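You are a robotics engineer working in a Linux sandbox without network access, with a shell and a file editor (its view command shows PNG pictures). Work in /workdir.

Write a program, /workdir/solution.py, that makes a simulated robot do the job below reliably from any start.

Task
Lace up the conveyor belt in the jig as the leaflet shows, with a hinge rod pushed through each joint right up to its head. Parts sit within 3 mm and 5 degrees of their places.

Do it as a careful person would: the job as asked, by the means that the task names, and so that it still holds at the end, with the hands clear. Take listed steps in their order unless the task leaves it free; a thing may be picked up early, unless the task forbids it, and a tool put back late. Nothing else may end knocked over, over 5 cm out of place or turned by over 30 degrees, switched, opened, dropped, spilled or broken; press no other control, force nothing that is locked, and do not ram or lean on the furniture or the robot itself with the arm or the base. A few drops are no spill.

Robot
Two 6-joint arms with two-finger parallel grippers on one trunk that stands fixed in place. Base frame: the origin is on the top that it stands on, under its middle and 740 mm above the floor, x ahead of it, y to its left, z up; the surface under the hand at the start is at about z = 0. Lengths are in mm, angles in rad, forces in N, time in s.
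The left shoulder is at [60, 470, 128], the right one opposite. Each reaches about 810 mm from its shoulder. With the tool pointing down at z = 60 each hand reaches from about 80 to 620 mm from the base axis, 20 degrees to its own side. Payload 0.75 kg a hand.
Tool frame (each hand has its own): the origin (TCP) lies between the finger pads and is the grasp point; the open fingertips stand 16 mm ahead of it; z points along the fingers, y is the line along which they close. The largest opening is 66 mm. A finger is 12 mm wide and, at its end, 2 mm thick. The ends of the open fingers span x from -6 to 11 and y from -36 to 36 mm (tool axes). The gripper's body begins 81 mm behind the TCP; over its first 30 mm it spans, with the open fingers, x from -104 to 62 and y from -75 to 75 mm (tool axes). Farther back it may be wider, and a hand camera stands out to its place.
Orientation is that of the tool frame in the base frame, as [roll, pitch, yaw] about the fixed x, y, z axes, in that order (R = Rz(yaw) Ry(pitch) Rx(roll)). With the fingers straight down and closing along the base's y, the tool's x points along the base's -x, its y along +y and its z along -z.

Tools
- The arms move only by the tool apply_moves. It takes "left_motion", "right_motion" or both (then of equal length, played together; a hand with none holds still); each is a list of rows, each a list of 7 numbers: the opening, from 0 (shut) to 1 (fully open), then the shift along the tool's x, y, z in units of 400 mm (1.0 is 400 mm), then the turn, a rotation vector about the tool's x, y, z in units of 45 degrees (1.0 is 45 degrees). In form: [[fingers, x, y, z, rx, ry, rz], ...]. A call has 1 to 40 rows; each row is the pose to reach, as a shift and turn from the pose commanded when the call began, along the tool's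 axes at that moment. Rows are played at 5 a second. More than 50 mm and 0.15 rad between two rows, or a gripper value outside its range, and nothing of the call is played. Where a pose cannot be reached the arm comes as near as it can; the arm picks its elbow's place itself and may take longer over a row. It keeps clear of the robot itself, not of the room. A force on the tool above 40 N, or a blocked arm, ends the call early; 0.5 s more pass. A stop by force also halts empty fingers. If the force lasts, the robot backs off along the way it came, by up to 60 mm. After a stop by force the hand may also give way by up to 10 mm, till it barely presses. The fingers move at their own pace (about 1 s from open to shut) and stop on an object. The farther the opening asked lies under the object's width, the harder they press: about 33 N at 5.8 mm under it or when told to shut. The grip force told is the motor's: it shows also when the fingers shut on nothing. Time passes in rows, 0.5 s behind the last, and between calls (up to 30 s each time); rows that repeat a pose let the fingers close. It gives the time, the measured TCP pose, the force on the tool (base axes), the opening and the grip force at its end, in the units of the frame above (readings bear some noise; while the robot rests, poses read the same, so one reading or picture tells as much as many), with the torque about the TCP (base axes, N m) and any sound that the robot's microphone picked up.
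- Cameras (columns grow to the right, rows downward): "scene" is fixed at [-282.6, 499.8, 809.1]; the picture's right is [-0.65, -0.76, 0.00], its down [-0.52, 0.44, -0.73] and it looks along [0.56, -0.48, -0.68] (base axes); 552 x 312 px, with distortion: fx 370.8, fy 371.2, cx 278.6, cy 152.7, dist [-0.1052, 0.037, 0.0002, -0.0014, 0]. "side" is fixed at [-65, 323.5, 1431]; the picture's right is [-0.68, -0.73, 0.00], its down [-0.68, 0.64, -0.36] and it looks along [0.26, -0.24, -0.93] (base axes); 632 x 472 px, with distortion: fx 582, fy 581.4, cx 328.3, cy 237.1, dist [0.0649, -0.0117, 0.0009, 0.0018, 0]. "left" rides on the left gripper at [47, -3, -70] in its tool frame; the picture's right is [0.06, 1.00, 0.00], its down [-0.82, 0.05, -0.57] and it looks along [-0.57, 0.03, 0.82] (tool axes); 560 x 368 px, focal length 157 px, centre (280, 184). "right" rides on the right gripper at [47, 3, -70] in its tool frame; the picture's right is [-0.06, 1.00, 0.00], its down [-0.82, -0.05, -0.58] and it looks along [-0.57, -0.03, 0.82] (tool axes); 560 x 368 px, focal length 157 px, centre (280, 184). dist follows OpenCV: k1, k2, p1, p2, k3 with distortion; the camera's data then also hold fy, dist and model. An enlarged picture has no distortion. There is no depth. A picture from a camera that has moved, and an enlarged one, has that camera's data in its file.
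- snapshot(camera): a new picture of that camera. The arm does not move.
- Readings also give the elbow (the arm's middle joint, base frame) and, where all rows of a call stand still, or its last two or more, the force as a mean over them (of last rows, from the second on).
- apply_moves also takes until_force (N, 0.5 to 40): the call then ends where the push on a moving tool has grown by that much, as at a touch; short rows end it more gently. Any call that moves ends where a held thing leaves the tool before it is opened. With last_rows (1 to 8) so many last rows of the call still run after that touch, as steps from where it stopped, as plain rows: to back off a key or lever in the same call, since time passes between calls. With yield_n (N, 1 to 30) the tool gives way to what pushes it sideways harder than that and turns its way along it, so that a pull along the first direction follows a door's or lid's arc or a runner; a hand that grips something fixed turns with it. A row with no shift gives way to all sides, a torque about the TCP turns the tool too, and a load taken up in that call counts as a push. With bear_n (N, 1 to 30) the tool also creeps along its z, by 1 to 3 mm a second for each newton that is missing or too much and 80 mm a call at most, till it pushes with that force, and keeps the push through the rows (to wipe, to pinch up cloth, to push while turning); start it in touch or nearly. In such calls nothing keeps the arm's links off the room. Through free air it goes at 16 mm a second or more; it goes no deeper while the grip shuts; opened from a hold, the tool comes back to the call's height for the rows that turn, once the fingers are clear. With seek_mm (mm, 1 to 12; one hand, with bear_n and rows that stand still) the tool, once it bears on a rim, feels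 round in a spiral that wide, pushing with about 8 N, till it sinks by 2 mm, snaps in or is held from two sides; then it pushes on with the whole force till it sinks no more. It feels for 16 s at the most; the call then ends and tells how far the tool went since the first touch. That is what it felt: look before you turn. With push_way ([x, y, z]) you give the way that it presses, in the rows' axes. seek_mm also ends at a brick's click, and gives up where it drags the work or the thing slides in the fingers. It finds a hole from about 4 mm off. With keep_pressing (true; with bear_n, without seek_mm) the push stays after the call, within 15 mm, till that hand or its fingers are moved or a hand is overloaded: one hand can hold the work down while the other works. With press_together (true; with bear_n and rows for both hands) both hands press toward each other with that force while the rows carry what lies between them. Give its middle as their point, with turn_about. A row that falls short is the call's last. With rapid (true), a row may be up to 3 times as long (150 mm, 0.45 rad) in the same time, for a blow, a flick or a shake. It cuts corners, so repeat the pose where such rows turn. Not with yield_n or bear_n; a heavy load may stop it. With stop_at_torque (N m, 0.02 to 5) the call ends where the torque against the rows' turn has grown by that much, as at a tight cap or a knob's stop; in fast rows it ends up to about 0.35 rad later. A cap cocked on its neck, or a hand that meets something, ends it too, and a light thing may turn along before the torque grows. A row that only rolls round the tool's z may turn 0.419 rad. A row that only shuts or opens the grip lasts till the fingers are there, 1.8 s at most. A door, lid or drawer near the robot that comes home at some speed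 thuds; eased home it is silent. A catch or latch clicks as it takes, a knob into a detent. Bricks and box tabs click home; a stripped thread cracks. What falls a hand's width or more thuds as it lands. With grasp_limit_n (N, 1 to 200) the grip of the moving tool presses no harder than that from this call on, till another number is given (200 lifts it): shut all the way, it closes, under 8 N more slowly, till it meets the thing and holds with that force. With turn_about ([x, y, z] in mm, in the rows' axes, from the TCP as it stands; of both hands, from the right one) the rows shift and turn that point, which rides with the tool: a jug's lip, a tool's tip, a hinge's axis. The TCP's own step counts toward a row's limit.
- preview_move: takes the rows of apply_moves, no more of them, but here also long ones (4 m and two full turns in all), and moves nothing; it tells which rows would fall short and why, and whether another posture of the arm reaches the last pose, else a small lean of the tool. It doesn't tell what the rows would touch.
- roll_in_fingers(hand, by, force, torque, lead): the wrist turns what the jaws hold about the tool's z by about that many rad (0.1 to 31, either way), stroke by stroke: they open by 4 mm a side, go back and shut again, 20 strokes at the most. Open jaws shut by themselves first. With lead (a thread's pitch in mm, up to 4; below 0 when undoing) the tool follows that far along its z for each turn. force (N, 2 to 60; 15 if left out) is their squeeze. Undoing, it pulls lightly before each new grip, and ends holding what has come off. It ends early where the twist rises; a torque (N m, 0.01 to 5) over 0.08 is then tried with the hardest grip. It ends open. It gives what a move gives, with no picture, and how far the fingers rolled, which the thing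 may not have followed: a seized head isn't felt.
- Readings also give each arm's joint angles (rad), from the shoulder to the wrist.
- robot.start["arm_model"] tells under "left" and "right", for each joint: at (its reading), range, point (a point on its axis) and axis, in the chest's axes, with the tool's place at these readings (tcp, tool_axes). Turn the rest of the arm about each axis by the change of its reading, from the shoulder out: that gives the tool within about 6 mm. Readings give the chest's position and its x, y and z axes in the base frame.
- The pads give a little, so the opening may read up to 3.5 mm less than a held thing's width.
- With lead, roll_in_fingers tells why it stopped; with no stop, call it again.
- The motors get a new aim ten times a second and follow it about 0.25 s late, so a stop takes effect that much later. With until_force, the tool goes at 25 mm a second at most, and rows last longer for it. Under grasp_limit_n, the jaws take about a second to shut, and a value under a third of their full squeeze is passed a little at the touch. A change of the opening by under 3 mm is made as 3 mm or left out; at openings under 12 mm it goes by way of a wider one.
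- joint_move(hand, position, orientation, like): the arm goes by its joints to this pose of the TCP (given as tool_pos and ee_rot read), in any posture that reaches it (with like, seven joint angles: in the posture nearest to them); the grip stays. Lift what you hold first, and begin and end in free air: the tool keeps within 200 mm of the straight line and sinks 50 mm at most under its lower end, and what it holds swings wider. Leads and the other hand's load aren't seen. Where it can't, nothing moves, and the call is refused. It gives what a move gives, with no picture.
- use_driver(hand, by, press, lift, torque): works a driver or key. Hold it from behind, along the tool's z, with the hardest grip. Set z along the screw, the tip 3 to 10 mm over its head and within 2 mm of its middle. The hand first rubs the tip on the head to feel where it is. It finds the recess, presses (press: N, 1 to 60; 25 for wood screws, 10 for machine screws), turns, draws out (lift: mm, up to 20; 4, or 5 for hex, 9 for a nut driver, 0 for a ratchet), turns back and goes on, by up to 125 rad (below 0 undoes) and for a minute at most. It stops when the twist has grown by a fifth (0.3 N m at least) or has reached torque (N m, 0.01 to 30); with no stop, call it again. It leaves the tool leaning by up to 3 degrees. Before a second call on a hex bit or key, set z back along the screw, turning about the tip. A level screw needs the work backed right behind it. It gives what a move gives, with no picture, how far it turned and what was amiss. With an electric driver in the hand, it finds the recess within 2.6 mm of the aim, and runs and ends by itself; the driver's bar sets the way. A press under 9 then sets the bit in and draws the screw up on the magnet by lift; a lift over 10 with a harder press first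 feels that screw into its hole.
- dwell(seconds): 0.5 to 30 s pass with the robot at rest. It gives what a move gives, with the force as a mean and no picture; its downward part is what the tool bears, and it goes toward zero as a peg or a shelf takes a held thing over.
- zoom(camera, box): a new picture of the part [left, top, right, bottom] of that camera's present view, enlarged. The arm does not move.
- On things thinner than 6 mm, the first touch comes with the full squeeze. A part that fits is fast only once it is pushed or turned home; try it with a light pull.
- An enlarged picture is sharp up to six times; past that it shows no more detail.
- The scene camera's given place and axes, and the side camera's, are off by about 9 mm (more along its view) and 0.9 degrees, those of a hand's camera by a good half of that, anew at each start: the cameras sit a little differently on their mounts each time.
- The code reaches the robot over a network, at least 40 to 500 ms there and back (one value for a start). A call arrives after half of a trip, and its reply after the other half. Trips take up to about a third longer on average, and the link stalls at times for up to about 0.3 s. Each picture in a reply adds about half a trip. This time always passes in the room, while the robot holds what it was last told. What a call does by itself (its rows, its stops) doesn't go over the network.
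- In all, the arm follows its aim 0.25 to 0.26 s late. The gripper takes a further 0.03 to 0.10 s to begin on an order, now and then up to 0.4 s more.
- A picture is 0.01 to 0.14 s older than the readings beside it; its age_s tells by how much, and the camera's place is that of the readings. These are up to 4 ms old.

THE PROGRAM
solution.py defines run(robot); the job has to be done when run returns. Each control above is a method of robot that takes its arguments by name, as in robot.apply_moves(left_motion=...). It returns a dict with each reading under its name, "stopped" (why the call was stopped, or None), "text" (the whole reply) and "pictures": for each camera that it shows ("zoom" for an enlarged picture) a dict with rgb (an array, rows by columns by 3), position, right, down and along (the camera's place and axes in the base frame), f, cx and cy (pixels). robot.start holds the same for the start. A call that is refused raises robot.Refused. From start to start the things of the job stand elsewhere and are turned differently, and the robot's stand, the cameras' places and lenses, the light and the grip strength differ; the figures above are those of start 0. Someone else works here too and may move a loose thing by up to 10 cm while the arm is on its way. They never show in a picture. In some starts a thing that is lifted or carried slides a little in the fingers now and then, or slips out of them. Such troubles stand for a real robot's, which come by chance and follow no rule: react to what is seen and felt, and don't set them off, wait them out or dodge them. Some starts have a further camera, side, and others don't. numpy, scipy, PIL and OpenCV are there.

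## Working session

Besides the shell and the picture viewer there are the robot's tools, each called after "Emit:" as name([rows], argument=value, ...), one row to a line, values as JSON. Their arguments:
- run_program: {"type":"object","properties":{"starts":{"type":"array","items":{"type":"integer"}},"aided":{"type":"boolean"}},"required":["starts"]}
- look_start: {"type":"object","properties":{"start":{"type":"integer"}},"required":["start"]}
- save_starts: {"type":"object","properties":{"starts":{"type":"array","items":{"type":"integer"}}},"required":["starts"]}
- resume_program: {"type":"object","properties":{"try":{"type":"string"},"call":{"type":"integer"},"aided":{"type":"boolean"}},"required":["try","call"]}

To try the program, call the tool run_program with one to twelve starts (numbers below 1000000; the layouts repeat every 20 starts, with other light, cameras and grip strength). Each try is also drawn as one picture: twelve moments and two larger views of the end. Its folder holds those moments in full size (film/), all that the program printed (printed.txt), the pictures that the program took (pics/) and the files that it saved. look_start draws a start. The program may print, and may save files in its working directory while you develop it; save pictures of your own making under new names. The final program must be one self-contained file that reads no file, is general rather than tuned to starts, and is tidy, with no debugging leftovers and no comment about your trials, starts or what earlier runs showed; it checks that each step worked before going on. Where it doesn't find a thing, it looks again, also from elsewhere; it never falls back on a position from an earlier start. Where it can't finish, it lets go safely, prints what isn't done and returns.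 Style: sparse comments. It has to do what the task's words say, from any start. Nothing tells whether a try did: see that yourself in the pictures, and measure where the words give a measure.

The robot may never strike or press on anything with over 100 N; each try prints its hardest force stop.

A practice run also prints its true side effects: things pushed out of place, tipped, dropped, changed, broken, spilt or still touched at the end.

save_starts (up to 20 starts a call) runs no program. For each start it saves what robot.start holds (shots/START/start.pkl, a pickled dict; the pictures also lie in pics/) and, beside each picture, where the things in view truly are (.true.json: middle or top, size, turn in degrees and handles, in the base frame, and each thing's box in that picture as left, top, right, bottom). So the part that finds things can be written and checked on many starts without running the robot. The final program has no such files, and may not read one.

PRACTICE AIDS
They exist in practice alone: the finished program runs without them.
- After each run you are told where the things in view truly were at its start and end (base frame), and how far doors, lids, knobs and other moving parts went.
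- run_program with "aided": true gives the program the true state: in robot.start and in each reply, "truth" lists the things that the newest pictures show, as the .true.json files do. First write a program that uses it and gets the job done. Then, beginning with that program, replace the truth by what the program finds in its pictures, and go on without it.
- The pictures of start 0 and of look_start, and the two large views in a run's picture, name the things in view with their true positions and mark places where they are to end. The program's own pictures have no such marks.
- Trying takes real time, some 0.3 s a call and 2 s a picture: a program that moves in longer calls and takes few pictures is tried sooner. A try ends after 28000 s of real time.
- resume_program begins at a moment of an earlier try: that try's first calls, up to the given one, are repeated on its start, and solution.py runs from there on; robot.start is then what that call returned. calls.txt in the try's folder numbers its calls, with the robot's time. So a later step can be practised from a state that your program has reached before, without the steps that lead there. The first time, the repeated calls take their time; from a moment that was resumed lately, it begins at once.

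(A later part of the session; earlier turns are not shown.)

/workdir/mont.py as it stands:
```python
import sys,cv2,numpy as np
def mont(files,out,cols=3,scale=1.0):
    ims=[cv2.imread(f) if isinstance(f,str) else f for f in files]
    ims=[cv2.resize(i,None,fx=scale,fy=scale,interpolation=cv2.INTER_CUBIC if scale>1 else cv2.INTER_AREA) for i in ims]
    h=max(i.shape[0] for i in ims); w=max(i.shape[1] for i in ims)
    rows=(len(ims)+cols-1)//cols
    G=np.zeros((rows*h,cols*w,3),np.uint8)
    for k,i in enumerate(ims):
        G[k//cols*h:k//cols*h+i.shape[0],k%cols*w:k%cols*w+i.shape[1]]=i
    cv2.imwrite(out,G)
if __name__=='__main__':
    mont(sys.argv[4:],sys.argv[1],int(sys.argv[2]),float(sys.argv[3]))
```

```bash
cd /workdir; grep -n -E "^\s+\[(16[0-9]|17[0-9]|18[0-5])\]|SETBACK|^gap|^head|^rod|^found" runs/040_start143/log.txt | cut -c1-260 | head -120; cat src/b_view.py
```

```text
29:SETBACK advance (1,) the part slipped out of the hand 
42:found flight[ 338.  415.    2.    0.   -2. -140.]
72:rod [ 340. -279.   25.   -0.    0.  101.] 0.0 cost 4
107:head 18.1 y 0.75 -0.058
108:gap 18.091277595976674
115:head -0.1 y 0.75 -0.073
116:gap -0.11263653143815544
129:SETBACK advance (3,) the part slipped out of the hand 
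142:found flat[179. 119.  38.   6.  -6.  39.]
158:SETBACK advance (3,) the part slipped out of the hand 
171:found flat[ 182.  112.   37.   -6.    5. -141.]
201:rod [ 370. -276.   25.   -0.    0.  101.] 0.0 cost 4
236:head 18.4 y -0.75 -0.061
237:gap 18.42956848992293
244:head 0.1 y 1.0 -0.078
245:gap 0.12393956932346772
258:SETBACK advance (5,) the part slipped out of the hand 
271:found flight[295. 276.   2.   1.   4.  17.]
309:SETBACK advance (6,) the part slipped out of the hand 
322:found flat[ 306.  288.   17.   -1.   -0. -100.]
341:SETBACK advance (6,) the part slipped out of the hand 
364:found flight[ 251.  295.   11.    0.   25. -163.]
412:SETBACK advance (7,) the part slipped out of the hand 
425:found flight[95. 49.  2.  1.  7. -3.]
460:found flight[96. 48.  2. -1. -2. -2.]
461:SETBACK advance (7,) the part is no longer where it was 
502:SETBACK advance (7,) no flat module was found 
543:SETBACK advance (7,) no flat module was found 
581:  [160] call 458 r rod:1.00/59/s0.6 rod:1.00/58/s0.3 rod:1.00/58/s0.3 rod:0.91/31/s0.2 flight4:0.99/18/s0.2 flight:0.66/18/s0.2 flight*:0.66/18/s0.2
585:  [161] call 462 l flat:0.86/129/s2.5
587:  [162] call 464 l flat:0.82/129/s1.2
588:  [163] call 466 l flat:0.78/141/s1.7
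589:  [164] call 469 l flat:0.77/149/s1.8
594:  [165] call 473 l
597:  [166] call 475 l flight4:0.77/140/s1.1
600:  [167] call 477 l flight4:0.84/131/s0.5
602:  [168] call 479 l flight4:0.86/176/s0.5
608:  [169] call 486 l flight4:1.00/25/s0.8 flat5:0.93/85/s0.7 flat3:1.00/10/s0.7 rod:0.02/1/s0.8 rod*:0.02/1/s0.8 rod:0.92/9/s0.9
613:rod [ 267. -295.   25.    0.    0.  101.] 0.0 cost 4
615:  [170] call 489 r rod:0.95/79/s0.6 rod:0.82/30/s0.9 rod:0.89/51/s0.6 rod:1.00/38/s1.2 flight4:0.97/12/s0.8 flat5:1.00/10/s0.8
617:  [171] call 491 r rod:0.98/90/s1.7 rod:0.98/34/s2.4 rod:0.89/50/s1.4 rod:0.96/41/s0.4 flight4:0.94/15/s1.7 flat5:1.00/13/s1.0
619:  [172] call 494 r rod:0.97/90/s0.7 rod:0.68/25/s0.6 rod*:0.71/27/s0.6 rod:1.00/54/s0.8 rod:0.89/39/s0.3 flight1:0.91/8/s0.3 flight4:0.77/13/s0.9 flat5:0.93/13/s0.8
624:  [173] call 498 r rod:0.64/86/s2.5 rod*:0.62/85/s4.3 flat3:1.00/15/s0.2 flat2:0.98/14/s0.5 flight4:1.00/15/s0.4 flat5:0.96/56/s1.1 end0:1.00/11/s0.5
627:  [174] call 500 r rod:0.88/16/s0.5
630:  [175] call 502 r
634:  [176] call 506 r
638:  [177] call 510 r
647:  [178] call 519 r rod:0.60/78/s2.7 rod*:0.72/93/s6.0 flat3:0.43/12/s3.6 flat3*:0.68/14/s3.5 flat2:0.74/9/s1.2 flat2*:0.79/9/s1.2 flight4:0.64/9/s1.2 flight4*:0.69/9/s0.8 flight1:0.47/5/s0.5 flight1*:0.33/3/s0.8 end0:0.36/5/s0.3 end0*:0.33/5/s2.6
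648:head -2.0 y 6.0 0.005
649:gap inf
655:  [179] call 527 r rod:0.59/71/s1.9 rod*:0.67/86/s6.8 flat3:0.82/13/s1.1 flat2:0.37/4/s0.7 flat2*:0.49/5/s0.8 flight4:0.82/13/s1.5 flight1:0.53/5/s0.9 flight1*:0.41/4/s0.4 flat5:0.13/2/s0.2 flat5*:0.92/35/s15.6
656:head 13.6 y -6.0 -0.003
657:gap inf
663:  [180] call 535 r rod:0.61/72/s2.2 rod*:0.71/88/s9.0 flat3:0.82/14/s0.7 flat2:0.65/7/s0.4 flat2*:0.75/8/s0.4 flight4:0.88/14/s1.4 flight1:0.23/6/s1.6 flight1*:0.56/6/s0.5 flat5:0.12/2/s0.4 flat5*:0.93/36/s13.9
664:head 13.7 y -6.0 -0.004
665:gap inf
671:  [181] call 543 r rod:0.64/79/s2.2 rod*:0.67/85/s7.6 flat3:0.82/14/s0.6 flat2:0.47/5/s0.5 flat2*:0.47/5/s0.5 flight4:0.87/14/s1.1 flight1:0.46/5/s1.1 flight1*:0.67/7/s1.4 flat5:0.07/1/s0.1 flat5*:0.95/35/s12.6
672:head 13.6 y -6.0 -0.004
673:gap inf
679:  [182] call 551 r rod:0.58/70/s2.4 rod*:0.70/87/s7.4 flat3:0.82/14/s0.4 flat2:0.49/5/s0.7 flat2*:0.57/6/s0.6 flight4:1.00/15/s0.7 flight1:0.72/7/s1.2 flight1*:0.47/6/s0.6 flat5:0.07/1/s0.3 flat5*:0.93/35/s11.7
680:head 13.6 y -6.0 0.001
681:gap inf
687:  [183] call 559 r rod:0.63/75/s2.1 rod*:0.70/88/s6.0 flat3:0.88/14/s0.7 flat2:0.67/7/s0.7 flat2*:0.36/5/s1.7 flight4:1.00/16/s0.8 flight1:0.81/8/s0.6 end0:0.61/7/s0.6 end0*:0.58/8/s0.8
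688:head 13.1 y -6.0 0.007
689:gap inf
690:SETBACK advance (8,) the rod is not seen to be in up to its head 
692:  [184] call 561 r rod:0.60/72/s1.2 rod*:0.71/89/s5.1 flat3:0.82/14/s0.5 flat2:0.97/8/s1.4 flight4:0.90/16/s1.1 flight1:0.70/7/s0.6 flight1*:0.70/7/s0.6 end0:0.66/6/s0.7 end0*:0.66/6/s0.7
693:head -1.7 y 6.0 0.006
694:gap inf
700:  [185] call 569 r rod:0.72/89/s3.4 rod*:0.66/78/s10.9 flat3:0.81/13/s0.4 flat2:0.78/8/s1.3 flight4:0.94/15/s0.9 flight1:0.44/7/s1.6 flight1*:0.78/8/s1.4
701:head 12.8 y -6.0 0.008
702:gap inf
709:head -1.6 y 6.0 -0.002
710:gap inf
717:head 14.3 y -6.0 0.000
718:gap inf
725:head 14.3 y -6.0 0.001
726:gap inf
733:head 14.1 y -3.75 0.003
734:gap inf
735:SETBACK advance (8,) the rod is not seen to be in up to its head 
738:head 13.6 y -6.0 -0.001
739:gap inf
746:head 14.3 y -6.0 0.001
747:gap inf
754:head 14.3 y -4.0 0.003
755:gap inf
762:head 14.1 y -6.0 -0.003
763:gap inf
770:head 12.3 y -3.0 0.004
771:gap inf
778:head 14.1 y -4.5 -0.000
779:gap inf
780:SETBACK advance (8,) the rod is not seen to be in up to its head 
783:head 14.2 y -6.0 0.000
784:gap inf
791:head 14.0 y -6.0 0.001
792:gap inf
799:head 14.0 y -5.25 0.002
800:gap inf
807:head 13.8 y -6.0 0.001
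808:gap inf
815:head 13.9 y -6.0 0.003
816:gap inf
823:head 14.1 y -6.0 0.001
824:gap inf
825:SETBACK advance (8,) the rod is not seen to be in up to its head 
828:head 14.2 y -6.0 0.001
829:gap inf
836:head -1.4 y 4.75 -0.006
837:gap inf
844:head 12.7 y -6.0 0.000
845:gap inf
852:head 13.8 y -6.0 0.001
853:gap inf
860:head 7.9 y -4.0 -0.001
861:gap inf
868:head 11.6 y -6.0 -0.002
869:gap inf
870:SETBACK advance (8,) the rod is not seen to be in up to its head 


# ---------------------------------------------------------------- pictures

BLUE = 0.42


class View:
    """One hand picture. Poses named M are those of a thing in the camera's frame."""

    def __init__(self, picture, scale=1.0):
        rgb = picture["rgb"].astype(np.float32)
        self.size = rgb.shape[:2]
        self.f = np.array([picture["f"], picture.get("fy") or picture["f"]])
        self.centre = np.array([picture["cx"], picture["cy"]]) - 0.5
        self.scale = scale
        self.light = rgb.mean(2)
        red, blue = rgb[..., 0] + 10, rgb[..., 2] + 10
        hue = np.log(blue / red)
        grey = hue[(abs(hue - 0.05) < 0.3) & (self.light > 70)]
        cast = np.float32(np.median(grey) if grey.size > 500 else 0.08)
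        self.blue, self.tint = hue - cast, blue - red * np.exp(cast)
        self.white = self.light * np.exp(-1.5 * np.clip(self.blue, -0.15, 0.5))
        self.hidden = self.blank()

    def blank(self):
        return np.zeros(self.size, np.uint8)

    def pixels(self, points):
        return points[..., :2] / np.maximum(points[..., 2:], 2) * self.f + self.centre

    def paint(self, M, parts, mask=None):
        mask = self.blank() if mask is None else mask
        for part in parts:
            points = apply(M, part)
            if points[:, 2].max() > 5:
                corners = np.round(self.pixels(points) * 16).astype(np.int32)
                cv2.fillConvexPoly(mask, cv2.convexHull(corners), 1, shift=4)
        return mask

    def inside(self, uv, border=4):
        return np.all((uv > border) & (uv < np.array(self.size[::-1]) - 1 - border), axis=-1)

    def ground(self, M, middle, half, cell, z):
        """Pixels of a square grid on a level plane; M is the base frame in the camera's."""
        y, x = np.mgrid[-half:half + 1, -half:half + 1] * cell
        points = apply(M, np.dstack([x + middle[0], y + middle[1], np.full(x.shape, z)]))
        return np.where(points[..., 2:] > 5, self.pixels(points), -10)

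    def rod_along(self, M):
        """The head and the tip of a rod that lies along the x axis of M, or None. Both ends have to show."""
        x, y = np.mgrid[-130:131, -9:9.1:0.5]
        for _ in range(3):
            where = self.pixels(apply(M, np.dstack([x, y, 0 * x])))
            patch = np.log(ndimage.uniform_filter1d(sample(self.white, where), 3, axis=0) + 10)
            patch -= np.maximum(patch[:, :4].mean(1), patch[:, -4:].mean(1))[:, None]
            mass = np.maximum(patch - 0.03, 0)[70:-70] + 1e-6
            slope, offset = np.polyfit(x[70:-70, 0], (mass * y[0]).sum(1) / mass.sum(1), 1, w=mass.sum(1) ** 0.5)
            M = M @ flat(0, offset, 0, slope)
        total = np.cumsum(np.clip(patch[:, 15:22].mean(1) / 0.1, 0, 1) - 0.5)
        _, first, last = max((total[i + n] - total[i], i + 1, i + n + 1)
                             for n in range(135, 181) for i in range(260 - n))
        shown = sample(1 - self.hidden.astype(np.float32), where, cv2.BORDER_CONSTANT)[:, 18] > 0.5
        if first < 8 or last > 252 or not (shown[first - 5:first + 12].all() and shown[last - 12:last + 5].all()):
            return None
        bulk = np.maximum(patch, 0).sum(1)
        heads = [bulk[i - 3:i + 4].max() / max(patch[j - 3:j + 4, 15:22].mean(), 0.05)
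                 for i, j in ((first + 3, first + 11), (last - 3, last - 11))]
        if max(heads) < 1.2 * min(heads):
            return None
        ends = apply(M, [[first - 130.5, 0, 0], [last - 130.5, 0, 0]])
        return ends if heads[0] > heads[1] else ends[::-1]

    def outline(self, M, parts, blocked):
        """Points on the visible silhouette: in the thing's frame, with their outward normals in the picture."""
        points, normals, weights, gap = [np.zeros((0, 3))], [np.zeros((0, 2))], [np.zeros(0)], 3 * self.scale
        for part in parts:
            seen = apply(M, part)
            if seen[:, 2].min() < 5:
                continue
            uv = self.pixels(seen)
            a = cv2.convexHull(uv.astype(np.float32), returnPoints=False)[:, 0]
            b = np.roll(a, -1)
            length = norm(uv[b] - uv[a], axis=1) + 1e-9
            count = np.minimum(length / gap + 1, 120).astype(int)
            k = np.repeat(np.arange(len(a)), count)
            t = ((np.arange(len(k)) - (np.cumsum(count) - count)[k] + 0.5) / count[k])[:, None]
            points.append(part[a[k]] * (1 - t) + part[b[k]] * t)
            normals.append((uv[b] - uv[a])[k, ::-1] * [1, -1] / length[k, None])
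            weights.append(np.minimum(length / count / gap, 1)[k])
        points, normals, weights = (np.concatenate(v) for v in (points, normals, weights))
        uv, along = self.pixels(apply(M, points)), normals[:, ::-1] * [1, -1]
        keep = self.inside(uv) & (weights > 0.1)
        own = self.paint(M, parts) | blocked
        for mask, offset in ((blocked, -2 * normals), (own, 2 * normals), (own, 2.5 * normals + 1.5 * along),
                             (own, 2.5 * normals - 1.5 * along)):
            u, v = np.round(np.where(keep[:, None], uv + offset, 0)).astype(int).T
            keep &= mask[v, u] == 0
        return points[keep], normals[keep], weights[keep]

    def mouth(self, M):
        """Where a dark hole lies in the blue face through the origin of M, as y and z; or None."""
        y, z = np.mgrid[-72:73, -72:73] / 4
        where = self.pixels(apply(M, np.dstack([0 * y, y, z])))
        shown = sample(1 - self.hidden.astype(np.float32), where, cv2.BORDER_CONSTANT)
        radius, shade = np.hypot(y, z)[42:-42, 42:-42], np.log(sample(self.light, where) + 10)

        def mean(image, low, high):
            kernel = ((radius >= low) & (radius < high)).astype(np.float32)
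            total, count = (cv2.matchTemplate(v, kernel, cv2.TM_CCORR) for v in (image * shown, shown))
            return np.where(count > 0.5 * kernel.sum(), total / (count + 1e-6), np.nan)

        in_blue = mean(sample(self.blue, where), 3.8, 7) > BLUE
        depth = np.nan_to_num(mean(shade, 3.8, 6.5) - mean(shade, 0, 3.5)) * in_blue
        i, j = np.unravel_index(depth.argmax(), depth.shape)
        say('mouth', f'{depth.max():.2f}', y[i + 30, 0], z[0, j + 30])  #D
        return (y[i + 30, 0], z[0, j + 30]) if depth.max() > 0.5 else None

    def threaded(self, M):
        """Whether a rod enters the bore at M: the mouth is filled, and nothing white lies on the belt beyond it."""
        x, y = np.mgrid[4:20, -12:13]
        where = self.pixels(apply(M, np.dstack([x, y, 0 * x + THICK / 2])))
        white = sample(((self.blue < 0.1) & (self.light > 35) & (self.hidden == 0)).astype(np.float32), where)
        mouth = self.mouth(M)
        say('stripe', f'{white.mean():.3f}')  #D
        return white.mean() < 0.08 and (mouth is None or norm(mouth) > 4)

    def head(self, M):
        """How far a rod's ivory head stands off the blue face at the bore M, and how far aside; or None."""
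        x, y = np.mgrid[-24:8:0.25, -14:14.1:0.25]
        blue = sample(self.blue, self.pixels(apply(M, np.dstack([x, y, 0 * x]))))
        ivory, _, (j, i), _ = cv2.minMaxLoc(cv2.blur(blue, (32, 14))[48:, 32:-32])
        ground, profile = min(np.median(blue[:40]), 0.03), np.median(blue[:, j + 24:j + 41], axis=1)
        back = np.argmax(np.cumsum(profile[:i + 48] - 0.6 * ivory - 0.4 * ground))
        front = i + 48 + np.argmax(profile[i + 48:] > 0.1)
        eye = inv(M)[:3, 3]
        gap = (front - back) / 4 - HEAD + 9.3 * eye[0] / eye[2]
        say('head', f'{gap:.1f} y {y[0, j + 32]} {ivory - ground:.3f}')  #D
        MARKS.append(self.pixels(apply(M, box((x[back, 0], x[front, 0]), y[0, j + 32] + np.array([-5, 5]), (0,))[[0, 1, 3, 2]])))  #D
        return (gap, y[0, j + 32]) if ivory < ground - 0.03 and gap > -2.2 else None

    def edges(self, uv, normals, reach, colour):
        """How far along each normal the thing's edge lies; NaN where none is found."""
        t = np.arange(-reach - 3, reach + 3.01, 0.5)
        where = uv[:, None] + normals[:, None] * t[:, None]
        if colour == "blue":
            signal, blue = sample(self.tint, where), sample(self.blue, where)
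            valid = (blue[:, :-12] > BLUE) & (blue[:, 12:] < BLUE) | (blue[:, 3:-9] > BLUE) & (blue[:, 9:-3] < BLUE)
        elif colour == "white":
            signal = sample(self.white, where)
            valid = (signal[:, 3:-9] > 70) & (signal[:, 3:-9] > 1.06 * signal[:, 9:-3])
        else:
            signal = -sample(self.light, where)
            valid = (signal[:, :-12] > -90) & (signal[:, 12:] < 1.5 * signal[:, :-12])
        slope = -ndimage.gaussian_filter1d(signal, 1.4, axis=1, order=1)
        left, mid, right = slope[:, 5:-7], slope[:, 6:-6], slope[:, 7:-5]
        valid &= (mid >= left) & (mid >= right) & (mid > 1)
        best = np.argmax(valid * np.sqrt(abs(mid)) / (1 + (t[6:-6] / reach) ** 2), axis=1)
        left, mid, right, valid = (v[np.arange(len(uv)), best] for v in (left, mid, right, valid))
        fine = 0.25 * (right - left) / np.maximum(2 * mid - left - right, 1e-6)
        return np.where(valid, t[6 + best] + fine, np.nan)


def sample(image, where, border=cv2.BORDER_REPLICATE):
    where = where.astype(np.float32)
    return cv2.remap(image, where[..., 0], where[..., 1], cv2.INTER_LINEAR, borderMode=border)


class Fit:
    """Moves a pose M so that its outline meets the picture's edges, held back by a prior M0 with covariance S."""

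    def __init__(self, view, outline, colour, M0, S, start=None, reaches=(6, 4, 3, 2)):
        self.M, self.share, self.count = M0 if start is None else start, 0.0, 0.0
        prior = np.zeros((7, 7))
        prior[:6, :6], prior[6, 6] = inv(S), (0.8 if colour == "white" else 0.25) ** -2
        swell = 0.0
        for reach in reaches:
            points, normals, weights = outline(self.M)
            if weights.sum() < 8:
                self.share = 0.0
                return
            uv = view.pixels(apply(self.M, points))
            offsets = view.edges(uv, normals, np.ceil(reach * np.sqrt(view.scale)), colour)
            found = np.isfinite(offsets)
            targets = uv + normals * np.nan_to_num(offsets)[:, None]
            for tolerance in (reach / 3, reach / 4, reach / 5):
                seen = apply(self.M, points)
                error = ((targets - view.pixels(seen)) * normals).sum(1) - swell
                pull = normals * view.f / seen[:, 2:]
                pull = np.c_[pull, -(pull * seen[:, :2]).sum(1) / seen[:, 2]] @ self.M[:3, :3]
                J = np.c_[pull, np.cross(points, pull), np.ones(len(pull))]
                w = found * weights / (1 + (error / tolerance) ** 2 / view.scale) / (0.25 * view.scale)
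                A, g = J.T @ (J * w[:, None]), J.T @ (w * error)
                d = solve(A + prior, g + prior @ np.r_[twist(inv(self.M) @ M0), -swell])
                self.M, swell = self.M @ step(d[:6]), swell + d[6]
                g, error = g - A @ d, error - J @ d
        good = found & (abs(error) < 0.8 * np.sqrt(view.scale))
        shadow = (sample(view.light, uv[None] - 2 * normals)[0] < 35) & ~good & (colour == "blue")
        self.count = weights[good].sum()
        self.share = self.count / (weights.sum() - 0.7 * weights[shadow].sum())
        coupling = A[:6, 6] / (A[6, 6] + prior[6, 6])
        self.A = A[:6, :6] - np.outer(coupling, A[6, :6])
        self.g = g[:6] - coupling * (g[6] - prior[6, 6] * swell)
        change = twist(inv(M0) @ self.M)
        self.surprise = np.sqrt(change @ solve(S, change))
        self.points, self.good, self.swell = points, good, swell  #D


def finger_edges(view, M, width):
    """The fingers' silhouette edges in the tool's frame, like View.outline."""
    points, normals = [], []
    for s in (1, -1):
        for a, b, count, sign in (([8.2, 3, 14], [11.9, 10.5, -4], 14, -1), ([5.4, -.14, 16], [0, -.14, 16], 6, 1),
                                  ([-2.8, .1, 13.6], [-22.9, 5.75, -42], 24, 1)):
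            line = (np.linspace(a, b, count) + [0, width / 2, 0]) * [1, s, 1]
            along = np.gradient(view.pixels(apply(M, line)), axis=0) * s * sign
            points.append(line)
            normals.append(along[:, ::-1] * [-1, 1] / norm(along, axis=1)[:, None])
    points, normals = np.vstack(points), np.vstack(normals)
    keep = view.inside(view.pixels(apply(M, points)))
    return points[keep], normals[keep], np.ones(keep.sum())


def camera_mount(view, side, width):
    """The camera's pose in the tool's frame, from where it sees the open fingers."""
    nominal = np.eye(4)
    nominal[:3, :3] = Rotation.from_euler("xyz", [-35.12, 0, 90 - 3.44 * SIDES[side]], degrees=True).as_matrix()
    nominal[:3, 3] = 47.15, -2.8 * SIDES[side], -70.05
    M0 = inv(nominal)
    points, normals, _ = finger_edges(view, M0, width)
    grid = np.mgrid[-13:13.1:1.3, -13:13.1:1.3, -20:20.1:2.5].reshape(3, -1).T
    uv = view.pixels(apply(M0, points) + grid[:, None])
    shade, across = np.log(view.light + 20), normals * 2 * view.scale
    contrast = np.minimum(sample(shade, uv + across) - sample(shade, uv - across), 0.5).sum(1)
    start = shift(*grid[contrast.argmax()]) @ M0
    fit = Fit(view, lambda M: finger_edges(view, M, width), "dark", start, spread(5, 0.008), reaches=(5, 4, 3, 2))
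    return inv(fit.M), fit.share
```

```bash
cd /workdir; sed -n 608,660p runs/040_start143/log.txt | cut -c1-220; python mont.py /tmp/m143.jpg 2 1.0 runs/040_start143/v172.jpg runs/040_start143/v173.jpg runs/040_start143/v178.jpg runs/040_start143/v179.jpg
```

```text
  [169] call 486 l flight4:1.00/25/s0.8 flat5:0.93/85/s0.7 flat3:1.00/10/s0.7 rod:0.02/1/s0.8 rod*:0.02/1/s0.8 rod:0.92/9/s0.9
joint 3 [1.  0.1 0.3]
joint 4 [ 0.7 -0.4 -0.2]
joint 5 [0.8 0.4 0.1]
route [41.8]
rod [ 267. -295.   25.    0.    0.  101.] 0.0 cost 4
route [48.9]
  [170] call 489 r rod:0.95/79/s0.6 rod:0.82/30/s0.9 rod:0.89/51/s0.6 rod:1.00/38/s1.2 flight4:0.97/12/s0.8 flat5:1.00/10/s0.8
way 0.95/79 0.87/74
  [171] call 491 r rod:0.98/90/s1.7 rod:0.98/34/s2.4 rod:0.89/50/s1.4 rod:0.96/41/s0.4 flight4:0.94/15/s1.7 flat5:1.00/13/s1.0
way 0.98/90 0.82/78
  [172] call 494 r rod:0.97/90/s0.7 rod:0.68/25/s0.6 rod*:0.71/27/s0.6 rod:1.00/54/s0.8 rod:0.89/39/s0.3 flight1:0.91/8/s0.3 flight4:0.77/13/s0.9 flat5:0.93/13/s0.8
way 0.97/90 0.76/69
pick err [-0.6  0.7 -0.7] [ 267.6 -294.9   25.     0.    -0.   101. ]
width 4.7
route [31.9]
  [173] call 498 r rod:0.64/86/s2.5 rod*:0.62/85/s4.3 flat3:1.00/15/s0.2 flat2:0.98/14/s0.5 flight4:1.00/15/s0.4 flat5:0.96/56/s1.1 end0:1.00/11/s0.5
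joint 3 [1.1 0.1 0.3]
hold 1.00 n 72 [-0.7 -0.   0.5  0.  -0.3  0.1] w 4.7
  [174] call 500 r rod:0.88/16/s0.5
tip [-10.5   0.8  25.8]
hold 1.00 n 72 [-0.   0.  -0.2 -0.  -0.1 -0. ] w 4.7
  [175] call 502 r
mouth 1.10 -1.0 0.75
bore [-29.3  -0.1   4.3]
hold 1.00 n 72 [-0.1 -0.   0.1 -0.   0.   0. ] w 4.7
  [176] call 506 r
mouth 1.03 0.25 -0.25
aimed [-8.1 -0.4  1.2]
first [ 7.  -0.4  0.1] [-3.3, -6.0, -0.7]
  [177] call 510 r
mouth 0.89 -7.0 -6.25
stripe 0.000
in 43 0 0 42.1 [-2.6, -6.4, 0.0] [ 0.8 -0.1 -0.6] [-0.1  0.4]
in 62 0 0 60.6 [-1.9, -6.8, 0.2] [ 1.3 -0.4  0. ] [-0.4 -0.2]
in 81 0 0 79.9 [-3.0, -7.6, -0.3] [ 1.  -0.3 -0.8] [-0.3  0.6]
in 100 0 0 99.0 [-3.6, -7.0, -0.9] [ 0.9 -0.1 -0.7] [-0.1  0.5]
in 117 0 0 116.2 [-3.5, -7.5, -0.3] [ 0.8 -0.7 -0.3] [-0.7  0.2]
route [38.1]
  [178] call 519 r rod:0.60/78/s2.7 rod*:0.72/93/s6.0 flat3:0.43/12/s3.6 flat3*:0.68/14/s3.5 flat2:0.74/9/s1.2 flat2*:0.79/9/s1.2 flight4:0.64/9/s1.2 flight4*:0.69/9/s0.8 flight1:0.47/5/s0.5 flight1*:0.33/3/s0.8 end0:0.3
head -2.0 y 6.0 0.005
gap inf
push 55 [ 0.6 -1.9 -0.8] [-2.4, -7.4, 0.2]
push 47 [1.4 0.6 0. ] [-3.7, -6.7, -0.2]
push 3 [ 0.5 -0.9  1.3] [-2.8, -7.1, -0.5]
push -5 [ 2.  -0.5  2.2] [-3.1, -10.4, -0.8]
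route [39.5]
  [179] call 527 r rod:0.59/71/s1.9 rod*:0.67/86/s6.8 flat3:0.82/13/s1.1 flat2:0.37/4/s0.7 flat2*:0.49/5/s0.8 flight4:0.82/13/s1.5 flight1:0.53/5/s0.9 flight1*:0.41/4/s0.4 flat5:0.13/2/s0.2 flat5*:0.92/35/s15.6
head 13.6 y -6.0 -0.003
gap inf
push 55 [ 1.4 -0.8  0.3] [-3.2, -7.3, 0.8]
push 47 [ 0.6 -0.1  0.1] [-3.2, -6.5, 0.4]
push 3 [-0.1 -2.1  0.2] [-3.4, -7.1, 0.0]
```

View /tmp/m143.jpg

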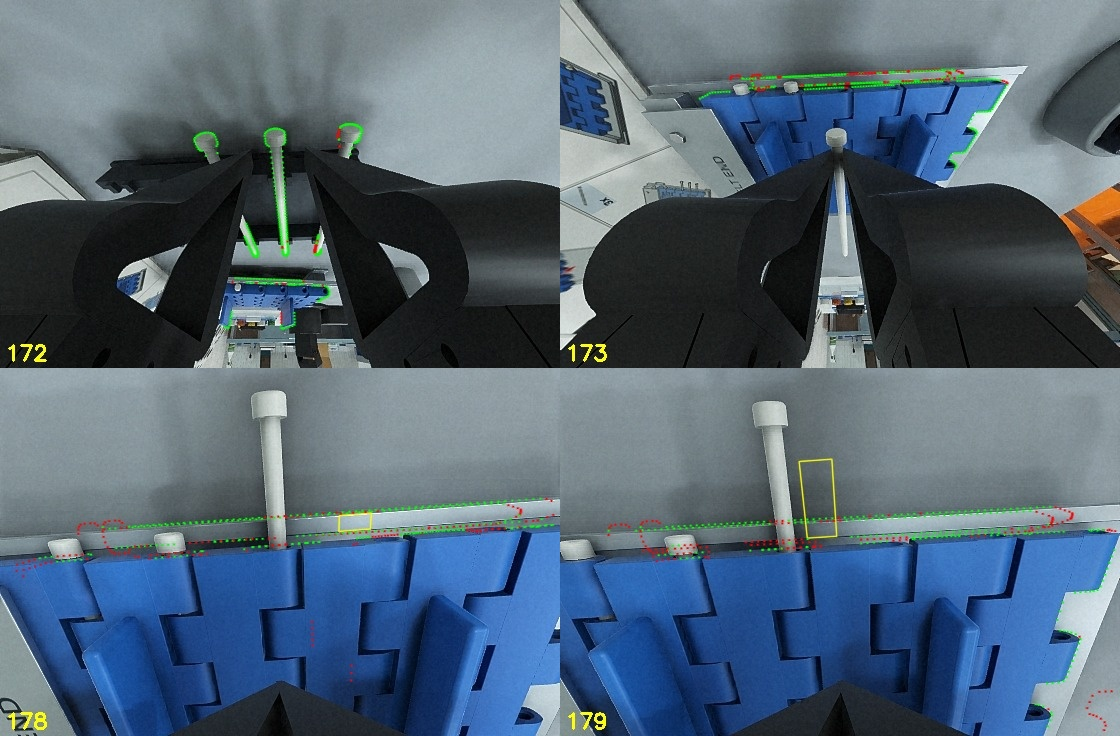

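```bash
cd /workdir; cat src/d_arm.py; grep -n -E "SETBACK|^gap|^head|^rod|^found" runs/040_start130/log.txt | cut -c1-200 | tail -60
```

```text
# ---------------------------------------------------------------- the arms

FRICTION_LAG = np.array([4, 9, 6, 2.5, 2, 5]) * 1e-3
REACH = 600.0


class Setback(Exception):
    """A step did not work out; it may be tried again."""


def reported_pose(reply, side):
    T = shift(*reply[side + "_tool_pos"])
    T[:3, :3] = Rotation.from_euler("xyz", reply[side + "_ee_rot"]).as_matrix()
    return T


def reported_camera(picture):
    T = shift(*picture["position"])
    T[:3, :3] = Rotation.from_matrix(np.transpose([picture[k] for k in ("right", "down", "along")])).as_matrix()
    return T


class Arm:
    def __init__(self, robot, world, side):
        self.robot, self.world, self.side = robot, world, side
        self.offset, self.wander = world.block(JOINT_OFFSET ** 2), world.block(JOINT_DRIFT ** 2)
        self.note(robot.start)
        picture = robot.start["pictures"][side]
        self.nominal = inv(reported_pose(robot.start, side)) @ reported_camera(picture)
        self.focal, self.size = picture["f"], picture["rgb"].shape[:2]
        self.mount, self.q_seen = self.nominal, self.q
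        self.command, self.synced = forward(self.q, side), False
        self.sag, self.opening = np.array([0, 0.012, 0, 0, 0, 0]), OPEN
        self.held = self.hold = self.origin = None
        self.gripped, self.failures = 0.0, 0

    def note(self, reply):
        self.q, self.width = joints(reported_pose(reply, self.side), self.side), reply[self.side + "_grip_width"]

    def misreading(self):
        return self.world.x[self.offset] + self.world.x[self.wander]

    def tool(self, q=None):
        """The tool's true pose, as far as the pictures have shown it."""
        return forward((self.q if q is None else q) + self.misreading(), self.side)

    def dropped(self):
        return bool(self.held) and self.width < 0.5 * self.gripped

    def body(self):
        hand = hand_points(round(self.gripped if self.held else self.opening))
        return np.vstack([hand, apply(self.hold, np.vstack(HULLS[self.held.kind]))]) if self.held else hand

    def slack(self, T):
        """How far a pose is from the arm's limits and from the robot's own body, roughly in mm."""
        q, wrist = joints(T, self.side) - self.misreading() - self.sag, wrist_of(T, self.side)
        forearm = np.outer(np.linspace(0.5, 1, 12), wrist[:2]) + [60, 470 * SIDES[self.side]]
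        return min(REACH - norm(wrist), norm(wrist[:2]) - 110, norm(forearm, axis=1).min() - 55,
                   200 * min(1.19 - q[1], 3.0 - q[2], 2.14 - q[4], q[4] - 0.3, 2.97 - abs(q[5])),
                   body_gap(apply(forward(q, self.side), hand_points(36))) - 2)

    def between(self, A, B, pace):
        """Poses from A to B, turning the way round that the last joint allows."""
        swing = [joints(T, self.side)[0] for T in (A, B)]
        spin = wrap(heading_of(B) - swing[1]) - wrap(heading_of(A) - swing[0]) + swing[1] - swing[0]
        tilt = twist(inv(turn(2, spin) @ A) @ B)[3:]
        count = int(max(norm(B[:3, 3] - A[:3, 3]) / pace, np.hypot(spin, norm(tilt)) / min(0.1, pace / 250 + 0.01))) + 1
        poses = []
        for t in np.arange(1, count + 1) / count:
            T = turn(2, t * spin) @ A @ pose(r=t * tilt)
            T[:3, 3] = (1 - t) * A[:3, 3] + t * B[:3, 3]
            wrist = wrist_of(T, self.side)
            T[:2, 3] -= wrist[:2] * max(0, 1 - np.sqrt(max(REACH ** 2 - wrist[2] ** 2, 1)) / norm(wrist[:2]))
            poses.append(T)
        return poses

    def path(self, poses, pace):
        path = [self.tool()]
        for T in poses:
            path += self.between(path[-1], T, pace)
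        return path

    def play(self, commands):
        for k in range(0, len(commands), 24):
            rows = [[self.opening / OPEN, *twist(inv(self.command) @ T) / np.repeat([400, np.pi / 4], 3)]
                    for T in commands[k:k + 24]]
            reply = self.robot.apply_moves(**{self.side + "_motion": np.array(rows).tolist()})
            self.command = commands[k:k + 24][-1]
            self.note(reply)
            if "left the tool" in reply["text"]:
                self.width = 0.0
            if reply["stopped"] or "short" in reply["text"]:
                self.command, self.synced = forward(self.q, self.side), False
            if self.dropped():
                raise Setback("the part slipped out of the hand")
            if reply["stopped"] or "short" in reply["text"]:
                raise Setback(f"the {self.side} arm was stopped")

    def move(self, *poses, pace=30, learn=0.7):
        """Moves through true poses. The commands lead by the joints' friction lag and allow for their sag."""
        Q = np.array([joints(T, self.side) for T in self.path(poses, pace)]) - self.misreading()
        lead, commands = np.zeros(6), []
        for before, q in zip(Q, Q[1:]):
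            lead = np.clip(lead + (q - before) / 0.0015, -1, 1)
            commands.append(forward(q + lead * FRICTION_LAG - self.sag, self.side))
        self.play(commands + commands[-1:])
        LOG.append(('move', self.side, pace, learn, Q, lead, self.sag.copy(), self.q, self.held is not None))  #D
        self.sag += learn * np.clip(self.q - Q[-1], -0.02, 0.02)

    def synchronise(self):
        """Rows count from the commanded pose, which only an absolute move makes known exactly."""
        if not self.synced:
            target = forward(self.q - self.sag, self.side)
            position, angles = target[:3, 3].tolist(), Rotation.from_matrix(target[:3, :3]).as_euler("xyz").tolist()
            try:
                self.note(self.robot.joint_move(hand=self.side, position=position, orientation=angles))
                self.command, self.synced = target, True
            except self.robot.Refused:
                pass

    def fingers(self, opening):
        self.opening = opening
        self.play([self.command] * 2)

    def picture(self, around=None, scale=1.0):
        """A picture; enlarged about a point in the tool's frame if one is given."""
        if around is None:
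            picture = self.robot.snapshot(camera=self.side)["pictures"][self.side]
        else:
            p, size = apply(inv(self.mount), around), np.array(self.size[::-1])
            corner = np.clip(p[:2] / p[2] * self.focal + size / 2 - size / scale / 2, 0, size - size / scale)
            frame = np.r_[corner, corner + size / scale].tolist()
            picture = self.robot.zoom(camera=self.side, box=frame)["pictures"]["zoom"]
        view = View(picture, picture["f"] / self.focal)
        view.arm, view.q = self, joints(reported_camera(picture) @ inv(self.nominal), self.side)
        view.hidden = cv2.dilate(view.paint(inv(self.mount), finger_parts(self.width)), np.ones((3, 3)))
        self.world.drift(self.wander, norm(view.q - self.q_seen))
        self.q_seen = view.q
        SHOTS.append((view, picture))  #D
        return view

    def calibrate(self):
        mount, share = camera_mount(self.picture([0, 0, 0], 2.3), self.side, self.width)
        if share > 0.7:
            self.mount = mount
        return share > 0.7

    def grasp(self, thing, T, low, high):
        """Shuts the fingers on a thing that lies at T; the width tells whether they have it."""
        self.fingers(0)
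        say('width', self.width)  #D
        if not low < self.width < high:
            self.fingers(high + 10)
            raise Setback("the fingers did not close on the part")
        self.held, self.hold, self.origin = thing, inv(self.tool()) @ T, self.world.pose(thing)
        self.gripped, self.failures = self.width, 0
        if thing.kind == "rod":
            self.hold[1, 3] -= apply(self.hold, [ROD_GRIP_AT, 0, 0])[1]
        self.world.things.remove(thing)

    def release(self, opening):
        self.held = None
        self.fingers(opening)

    def check_hold(self, view):
        """Measures where the held thing sits in the hand; it may have slid or swung in the fingers."""
        thing, M0 = self.held, inv(self.mount) @ self.hold
        if thing.kind == "rod":
            S, reaches, hidden, needed = spread((3, 1, 1.5), (0.001, 0.04, 0.012)), (10, 8, 5, 3, 2), view.hidden, 0.3
        else:
            S, reaches, hidden, needed = spread(3, 0.05), (12, 8, 5, 3, 2), view.hidden.copy(), 0.5
            for other in self.world.things:
                if other.kind != "rod":
                    view.paint(self.world.relative(view, other), other.parts, hidden)

        def fitted(M):
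            return Fit(view, lambda M: view.outline(M, thing.parts, hidden), thing.colour, M, S, reaches=reaches)

        fit = fitted(M0)
        if fit.share < 0.8:
            pivot = shift(FINGER_X, 0, FINGER_Z - 4)
            swings = [*product((0, 1, 2), (-0.3, -0.15, 0.15, 0.3)), (1, -0.45), (1, 0.45)]
            swung = [fitted(inv(self.mount) @ pivot @ turn(*swing) @ inv(pivot) @ self.hold) for swing in swings]
            fit = max([fit] + [f for f in swung if f.share > fit.share + 0.15], key=lambda f: f.count * f.share)
        say('hold', f'{fit.share:.2f} n {fit.count:.0f}', twist(inv(M0) @ fit.M) * [1, 1, 1, 57, 57, 57], 'w', self.width); FITS.append((view, fit))  #D
        if fit.share < needed:
            raise Setback("the part is not in the hand as it was")
        self.hold = self.mount @ fit.M

    def mask_held(self, view):
        view.hidden |= cv2.dilate(view.paint(inv(self.mount) @ self.hold, self.held.parts), np.ones((3, 3)))
35:SETBACK advance (1,) the part slipped out of the hand 
48:found flight[287. 252.  14.  -9.   5.  37.]
78:rod [ 263. -545.   25.    0.   -0.  107.] 0.0 cost 1
107:SETBACK advance (2,) the bore cannot be made out 
133:head 18.0 y 0.0 -0.061
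134:gap 18.03545096416436
141:head -0.1 y 0.25 -0.072
142:gap -0.07921785171656781
155:SETBACK advance (3,) the part slipped out of the hand 
168:found flat[162. -10.  35.  -7.  -3. 156.]
191:SETBACK advance (3,) the part slipped out of the hand 
214:found flat[181. -44.  36.   6.  -0. -45.]
244:rod [ 331. -527.   25.    0.   -0.  107.] 0.0 cost 5
279:head 18.0 y -0.5 -0.068
280:gap 17.989542583278602
287:head 0.2 y -0.25 -0.079
288:gap 0.17462403123779846
301:SETBACK advance (5,) the part slipped out of the hand 
314:found flat[ 211.  157.    1.    1.    2. -178.]
354:SETBACK advance (6,) the part slipped out of the hand 
367:found flight[294. 121.  10.   0.  30.  -2.]
387:SETBACK advance (6,) the part slipped out of the hand 
400:found flight[168.  -3.  42.  -0.  -9.   2.]
446:SETBACK advance (7,) the part slipped out of the hand 
459:found flight[346. 358.   2.  -1.  -1.  -5.]
507:rod [ 365. -516.   25.    0.   -0.  107.] 0.0 cost 7
542:head 18.8 y -2.0 -0.068
543:gap 18.767228337313032
550:head -0.1 y -0.5 -0.082
551:gap -0.06569211739467051
552:rod [ 399. -506.   25.    0.   -0.  107.] 0.0 cost 6
587:head 18.3 y -0.75 -0.062
588:gap 18.26218394197847
595:head 0.0 y -0.25 -0.079
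596:gap 0.004238573675441115
599:rod [ 298. -537.   25.   -0.   -0.  106.] 0.0 cost 3
634:head 18.0 y -0.5 -0.060
635:gap 18.049792790666103
642:head -0.2 y 0.0 -0.080
643:gap -0.2478371589714874
651:head -0.2 y 0.0 -0.070
652:gap -0.1503958155780183
655:head 1.1 y 4.25 -0.079
656:gap 1.0621663105662977
663:head 1.2 y 5.25 -0.077
664:gap 1.182492724132213
671:head -0.5 y 6.0 -0.033
672:gap -0.4679214658880124
675:head -0.2 y 6.0 -0.046
676:gap -0.19237338413866012
679:head 1.1 y 1.5 -0.085
680:gap 1.139931774242025
687:head -0.0 y 4.0 -0.081
688:gap -0.031423761931341554
691:head -0.1 y 0.75 -0.079
692:gap -0.12363514787775354
```

```bash
cd /workdir; tail -70 runs/040_start130/log.txt | cut -c1-260
```

```text
  [163] call 520 r
mouth 0.83 -8.0 -5.75
stripe 0.000
in 43 0 0 42.3 [0.3, -6.4, -0.1] [ 0.7  0.3 -0. ] [ 0.3 -0.1]
in 62 0 0 61.0 [-0.7, -5.5, -0.5] [ 0.7 -0.  -0.9] [-0.   0.8]
in 81 0 0 80.8 [0.1, -5.8, -0.4] [-0.1 -0.1 -1.1] [-0.   1.1]
in 100 0 0 98.7 [0.7, -5.9, 0.2] [ 1.  -0.2 -1.4] [-0.2  1.2]
in 117 0 0 115.9 [-0.2, -6.6, 0.7] [ 0.7 -0.1 -1.4] [-0.2  1.2]
route [60.2]
  [164] call 529 r rod:0.75/37/s0.3 flat5:0.98/59/s0.5 flight4:1.00/11/s0.5 flat3:0.91/9/s0.5
head 18.0 y -0.5 -0.060
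gap 18.049792790666103
push 55 [ 1.6 -0.8  1.1] [-0.1, -5.7, 0.0]
push 47 [ 0.8  0.  -0.2] [-0.4, -5.9, -0.7]
push 3 [-0.  -0.5  0.6] [-0.5, -7.0, -0.7]
push -5 [ 6.3 -1.1  0.3] [-1.8, -18.7, 5.9]
route [60.4]
  [165] call 537 r rod:0.82/43/s1.3 flat5:0.96/57/s0.9 flight4:1.00/11/s0.6 flat3:1.00/8/s0.2
head -0.2 y 0.0 -0.080
gap -0.2478371589714874
route [39.2]
route [-4.5  8.2]
  [166] call 541 l flat5:0.91/93/s0.8 flight4:1.00/15/s0.5 rod:0.45/4/s2.6 rod*:0.06/1/s0.7
stretch 2.2
route [-4.2 -3.1  8.2]
route [24.]
  [167] call 545 r flight1:1.00/11/s0.2 end0:1.00/13/s0.3 flat2:0.92/11/s1.0 rod:0.81/78/s2.1
head -0.2 y 0.0 -0.070
gap -0.1503958155780183
route [22.2]
  [168] call 547 r rod:0.85/103/s4.0 flat2:0.84/10/s0.3 flight1:0.77/9/s0.5 flat3:0.93/11/s1.1 end0:0.41/6/s1.1 end0*:0.35/5/s1.1
head 1.1 y 4.25 -0.079
gap 1.0621663105662977
push 14 [ 2.2 -1.2  0.3] [-2.7, -6.4, 1.1]
push 6 [ 0.3 -0.4  0.1] [-3.0, -5.0, -0.7]
push 3 [0.8 0.5 0.4] [-2.8, -5.8, 0.1]
push -5 [ 1.4 -1.   0.3] [-2.7, -7.5, 1.0]
route [30.9]
  [169] call 555 r rod:0.80/94/s3.2 flat2:0.97/10/s0.3 flight1:0.70/7/s0.5 flight1*:0.71/7/s0.9 flat3:1.00/11/s0.3 end0:0.33/5/s1.1 end0*:0.30/4/s1.0
head 1.2 y 5.25 -0.077
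gap 1.182492724132213
push 14 [ 1.2 -1.5  1.2] [-2.6, -5.6, 0.0]
push 6 [ 0.1 -0.5  0.4] [-2.5, -6.0, 0.6]
push 3 [-0.2  0.4 -0.6] [-2.0, -6.1, 0.1]
push -8 [ 0.7  0.6 -0.8] [-2.0, -5.8, 2.1]
route [31.3]
  [170] call 563 r rod:0.69/80/s3.3 rod*:0.63/75/s5.3 flat2:0.72/8/s0.4 flat2*:0.72/8/s0.4 flight1:0.35/4/s1.2 flight1*:0.60/6/s1.5 flat3:0.78/10/s0.3 end0:0.17/2/s1.4
head -0.5 y 6.0 -0.033
gap -0.4679214658880124
route [32.4]
  [171] call 565 r rod:0.47/51/s1.6 rod*:0.44/50/s9.0 flat3:0.66/7/s0.3 flat3*:0.66/7/s0.3 flat2:0.31/5/s0.8 flat2*:0.63/6/s1.3 flight4:0.92/11/s1.2 flight1:0.42/6/s2.1 flight1*:0.53/4/s1.3 end0:0.22/2/s0.3 end0*:0.22/2/s0.3
head -0.2 y 6.0 -0.046
gap -0.19237338413866012
route [42.5]
  [172] call 567 r rod:0.73/58/s1.1 rod*:0.74/64/s0.6 flight4:0.91/9/s0.1 flat3:0.63/9/s1.2 flat3*:0.68/9/s1.2 flat5:0.87/58/s3.7
head 1.1 y 1.5 -0.085
gap 1.139931774242025
push 14 [ 0.7 -1.  -0.1] [-0.4, -4.9, 0.3]
push 6 [ 1.1 -0.5  0.1] [-0.9, -6.0, 0.1]
push 3 [-0.3  0.2  0.3] [-0.4, -6.3, 0.1]
push -5 [ 5.8 -0.8  1.6] [-1.7, -12.3, 0.5]
route [51.]
  [173] call 575 r rod:0.83/63/s1.4 flight4:0.81/8/s0.2 flat3:0.52/9/s1.9 flat3*:0.58/10/s1.9 flat5:0.87/59/s1.3 flat2:0.42/7/s1.4 flat2*:0.72/7/s1.1
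head -0.0 y 4.0 -0.081
gap -0.031423761931341554
route [53.2]
  [174] call 577 r rod:0.74/38/s1.4 rod*:0.66/36/s2.3 flat5:0.98/59/s3.3 flight4:1.00/10/s0.2 flat3:1.00/10/s0.7
head -0.1 y 0.75 -0.079
gap -0.12363514787775354
route [36.6]
```

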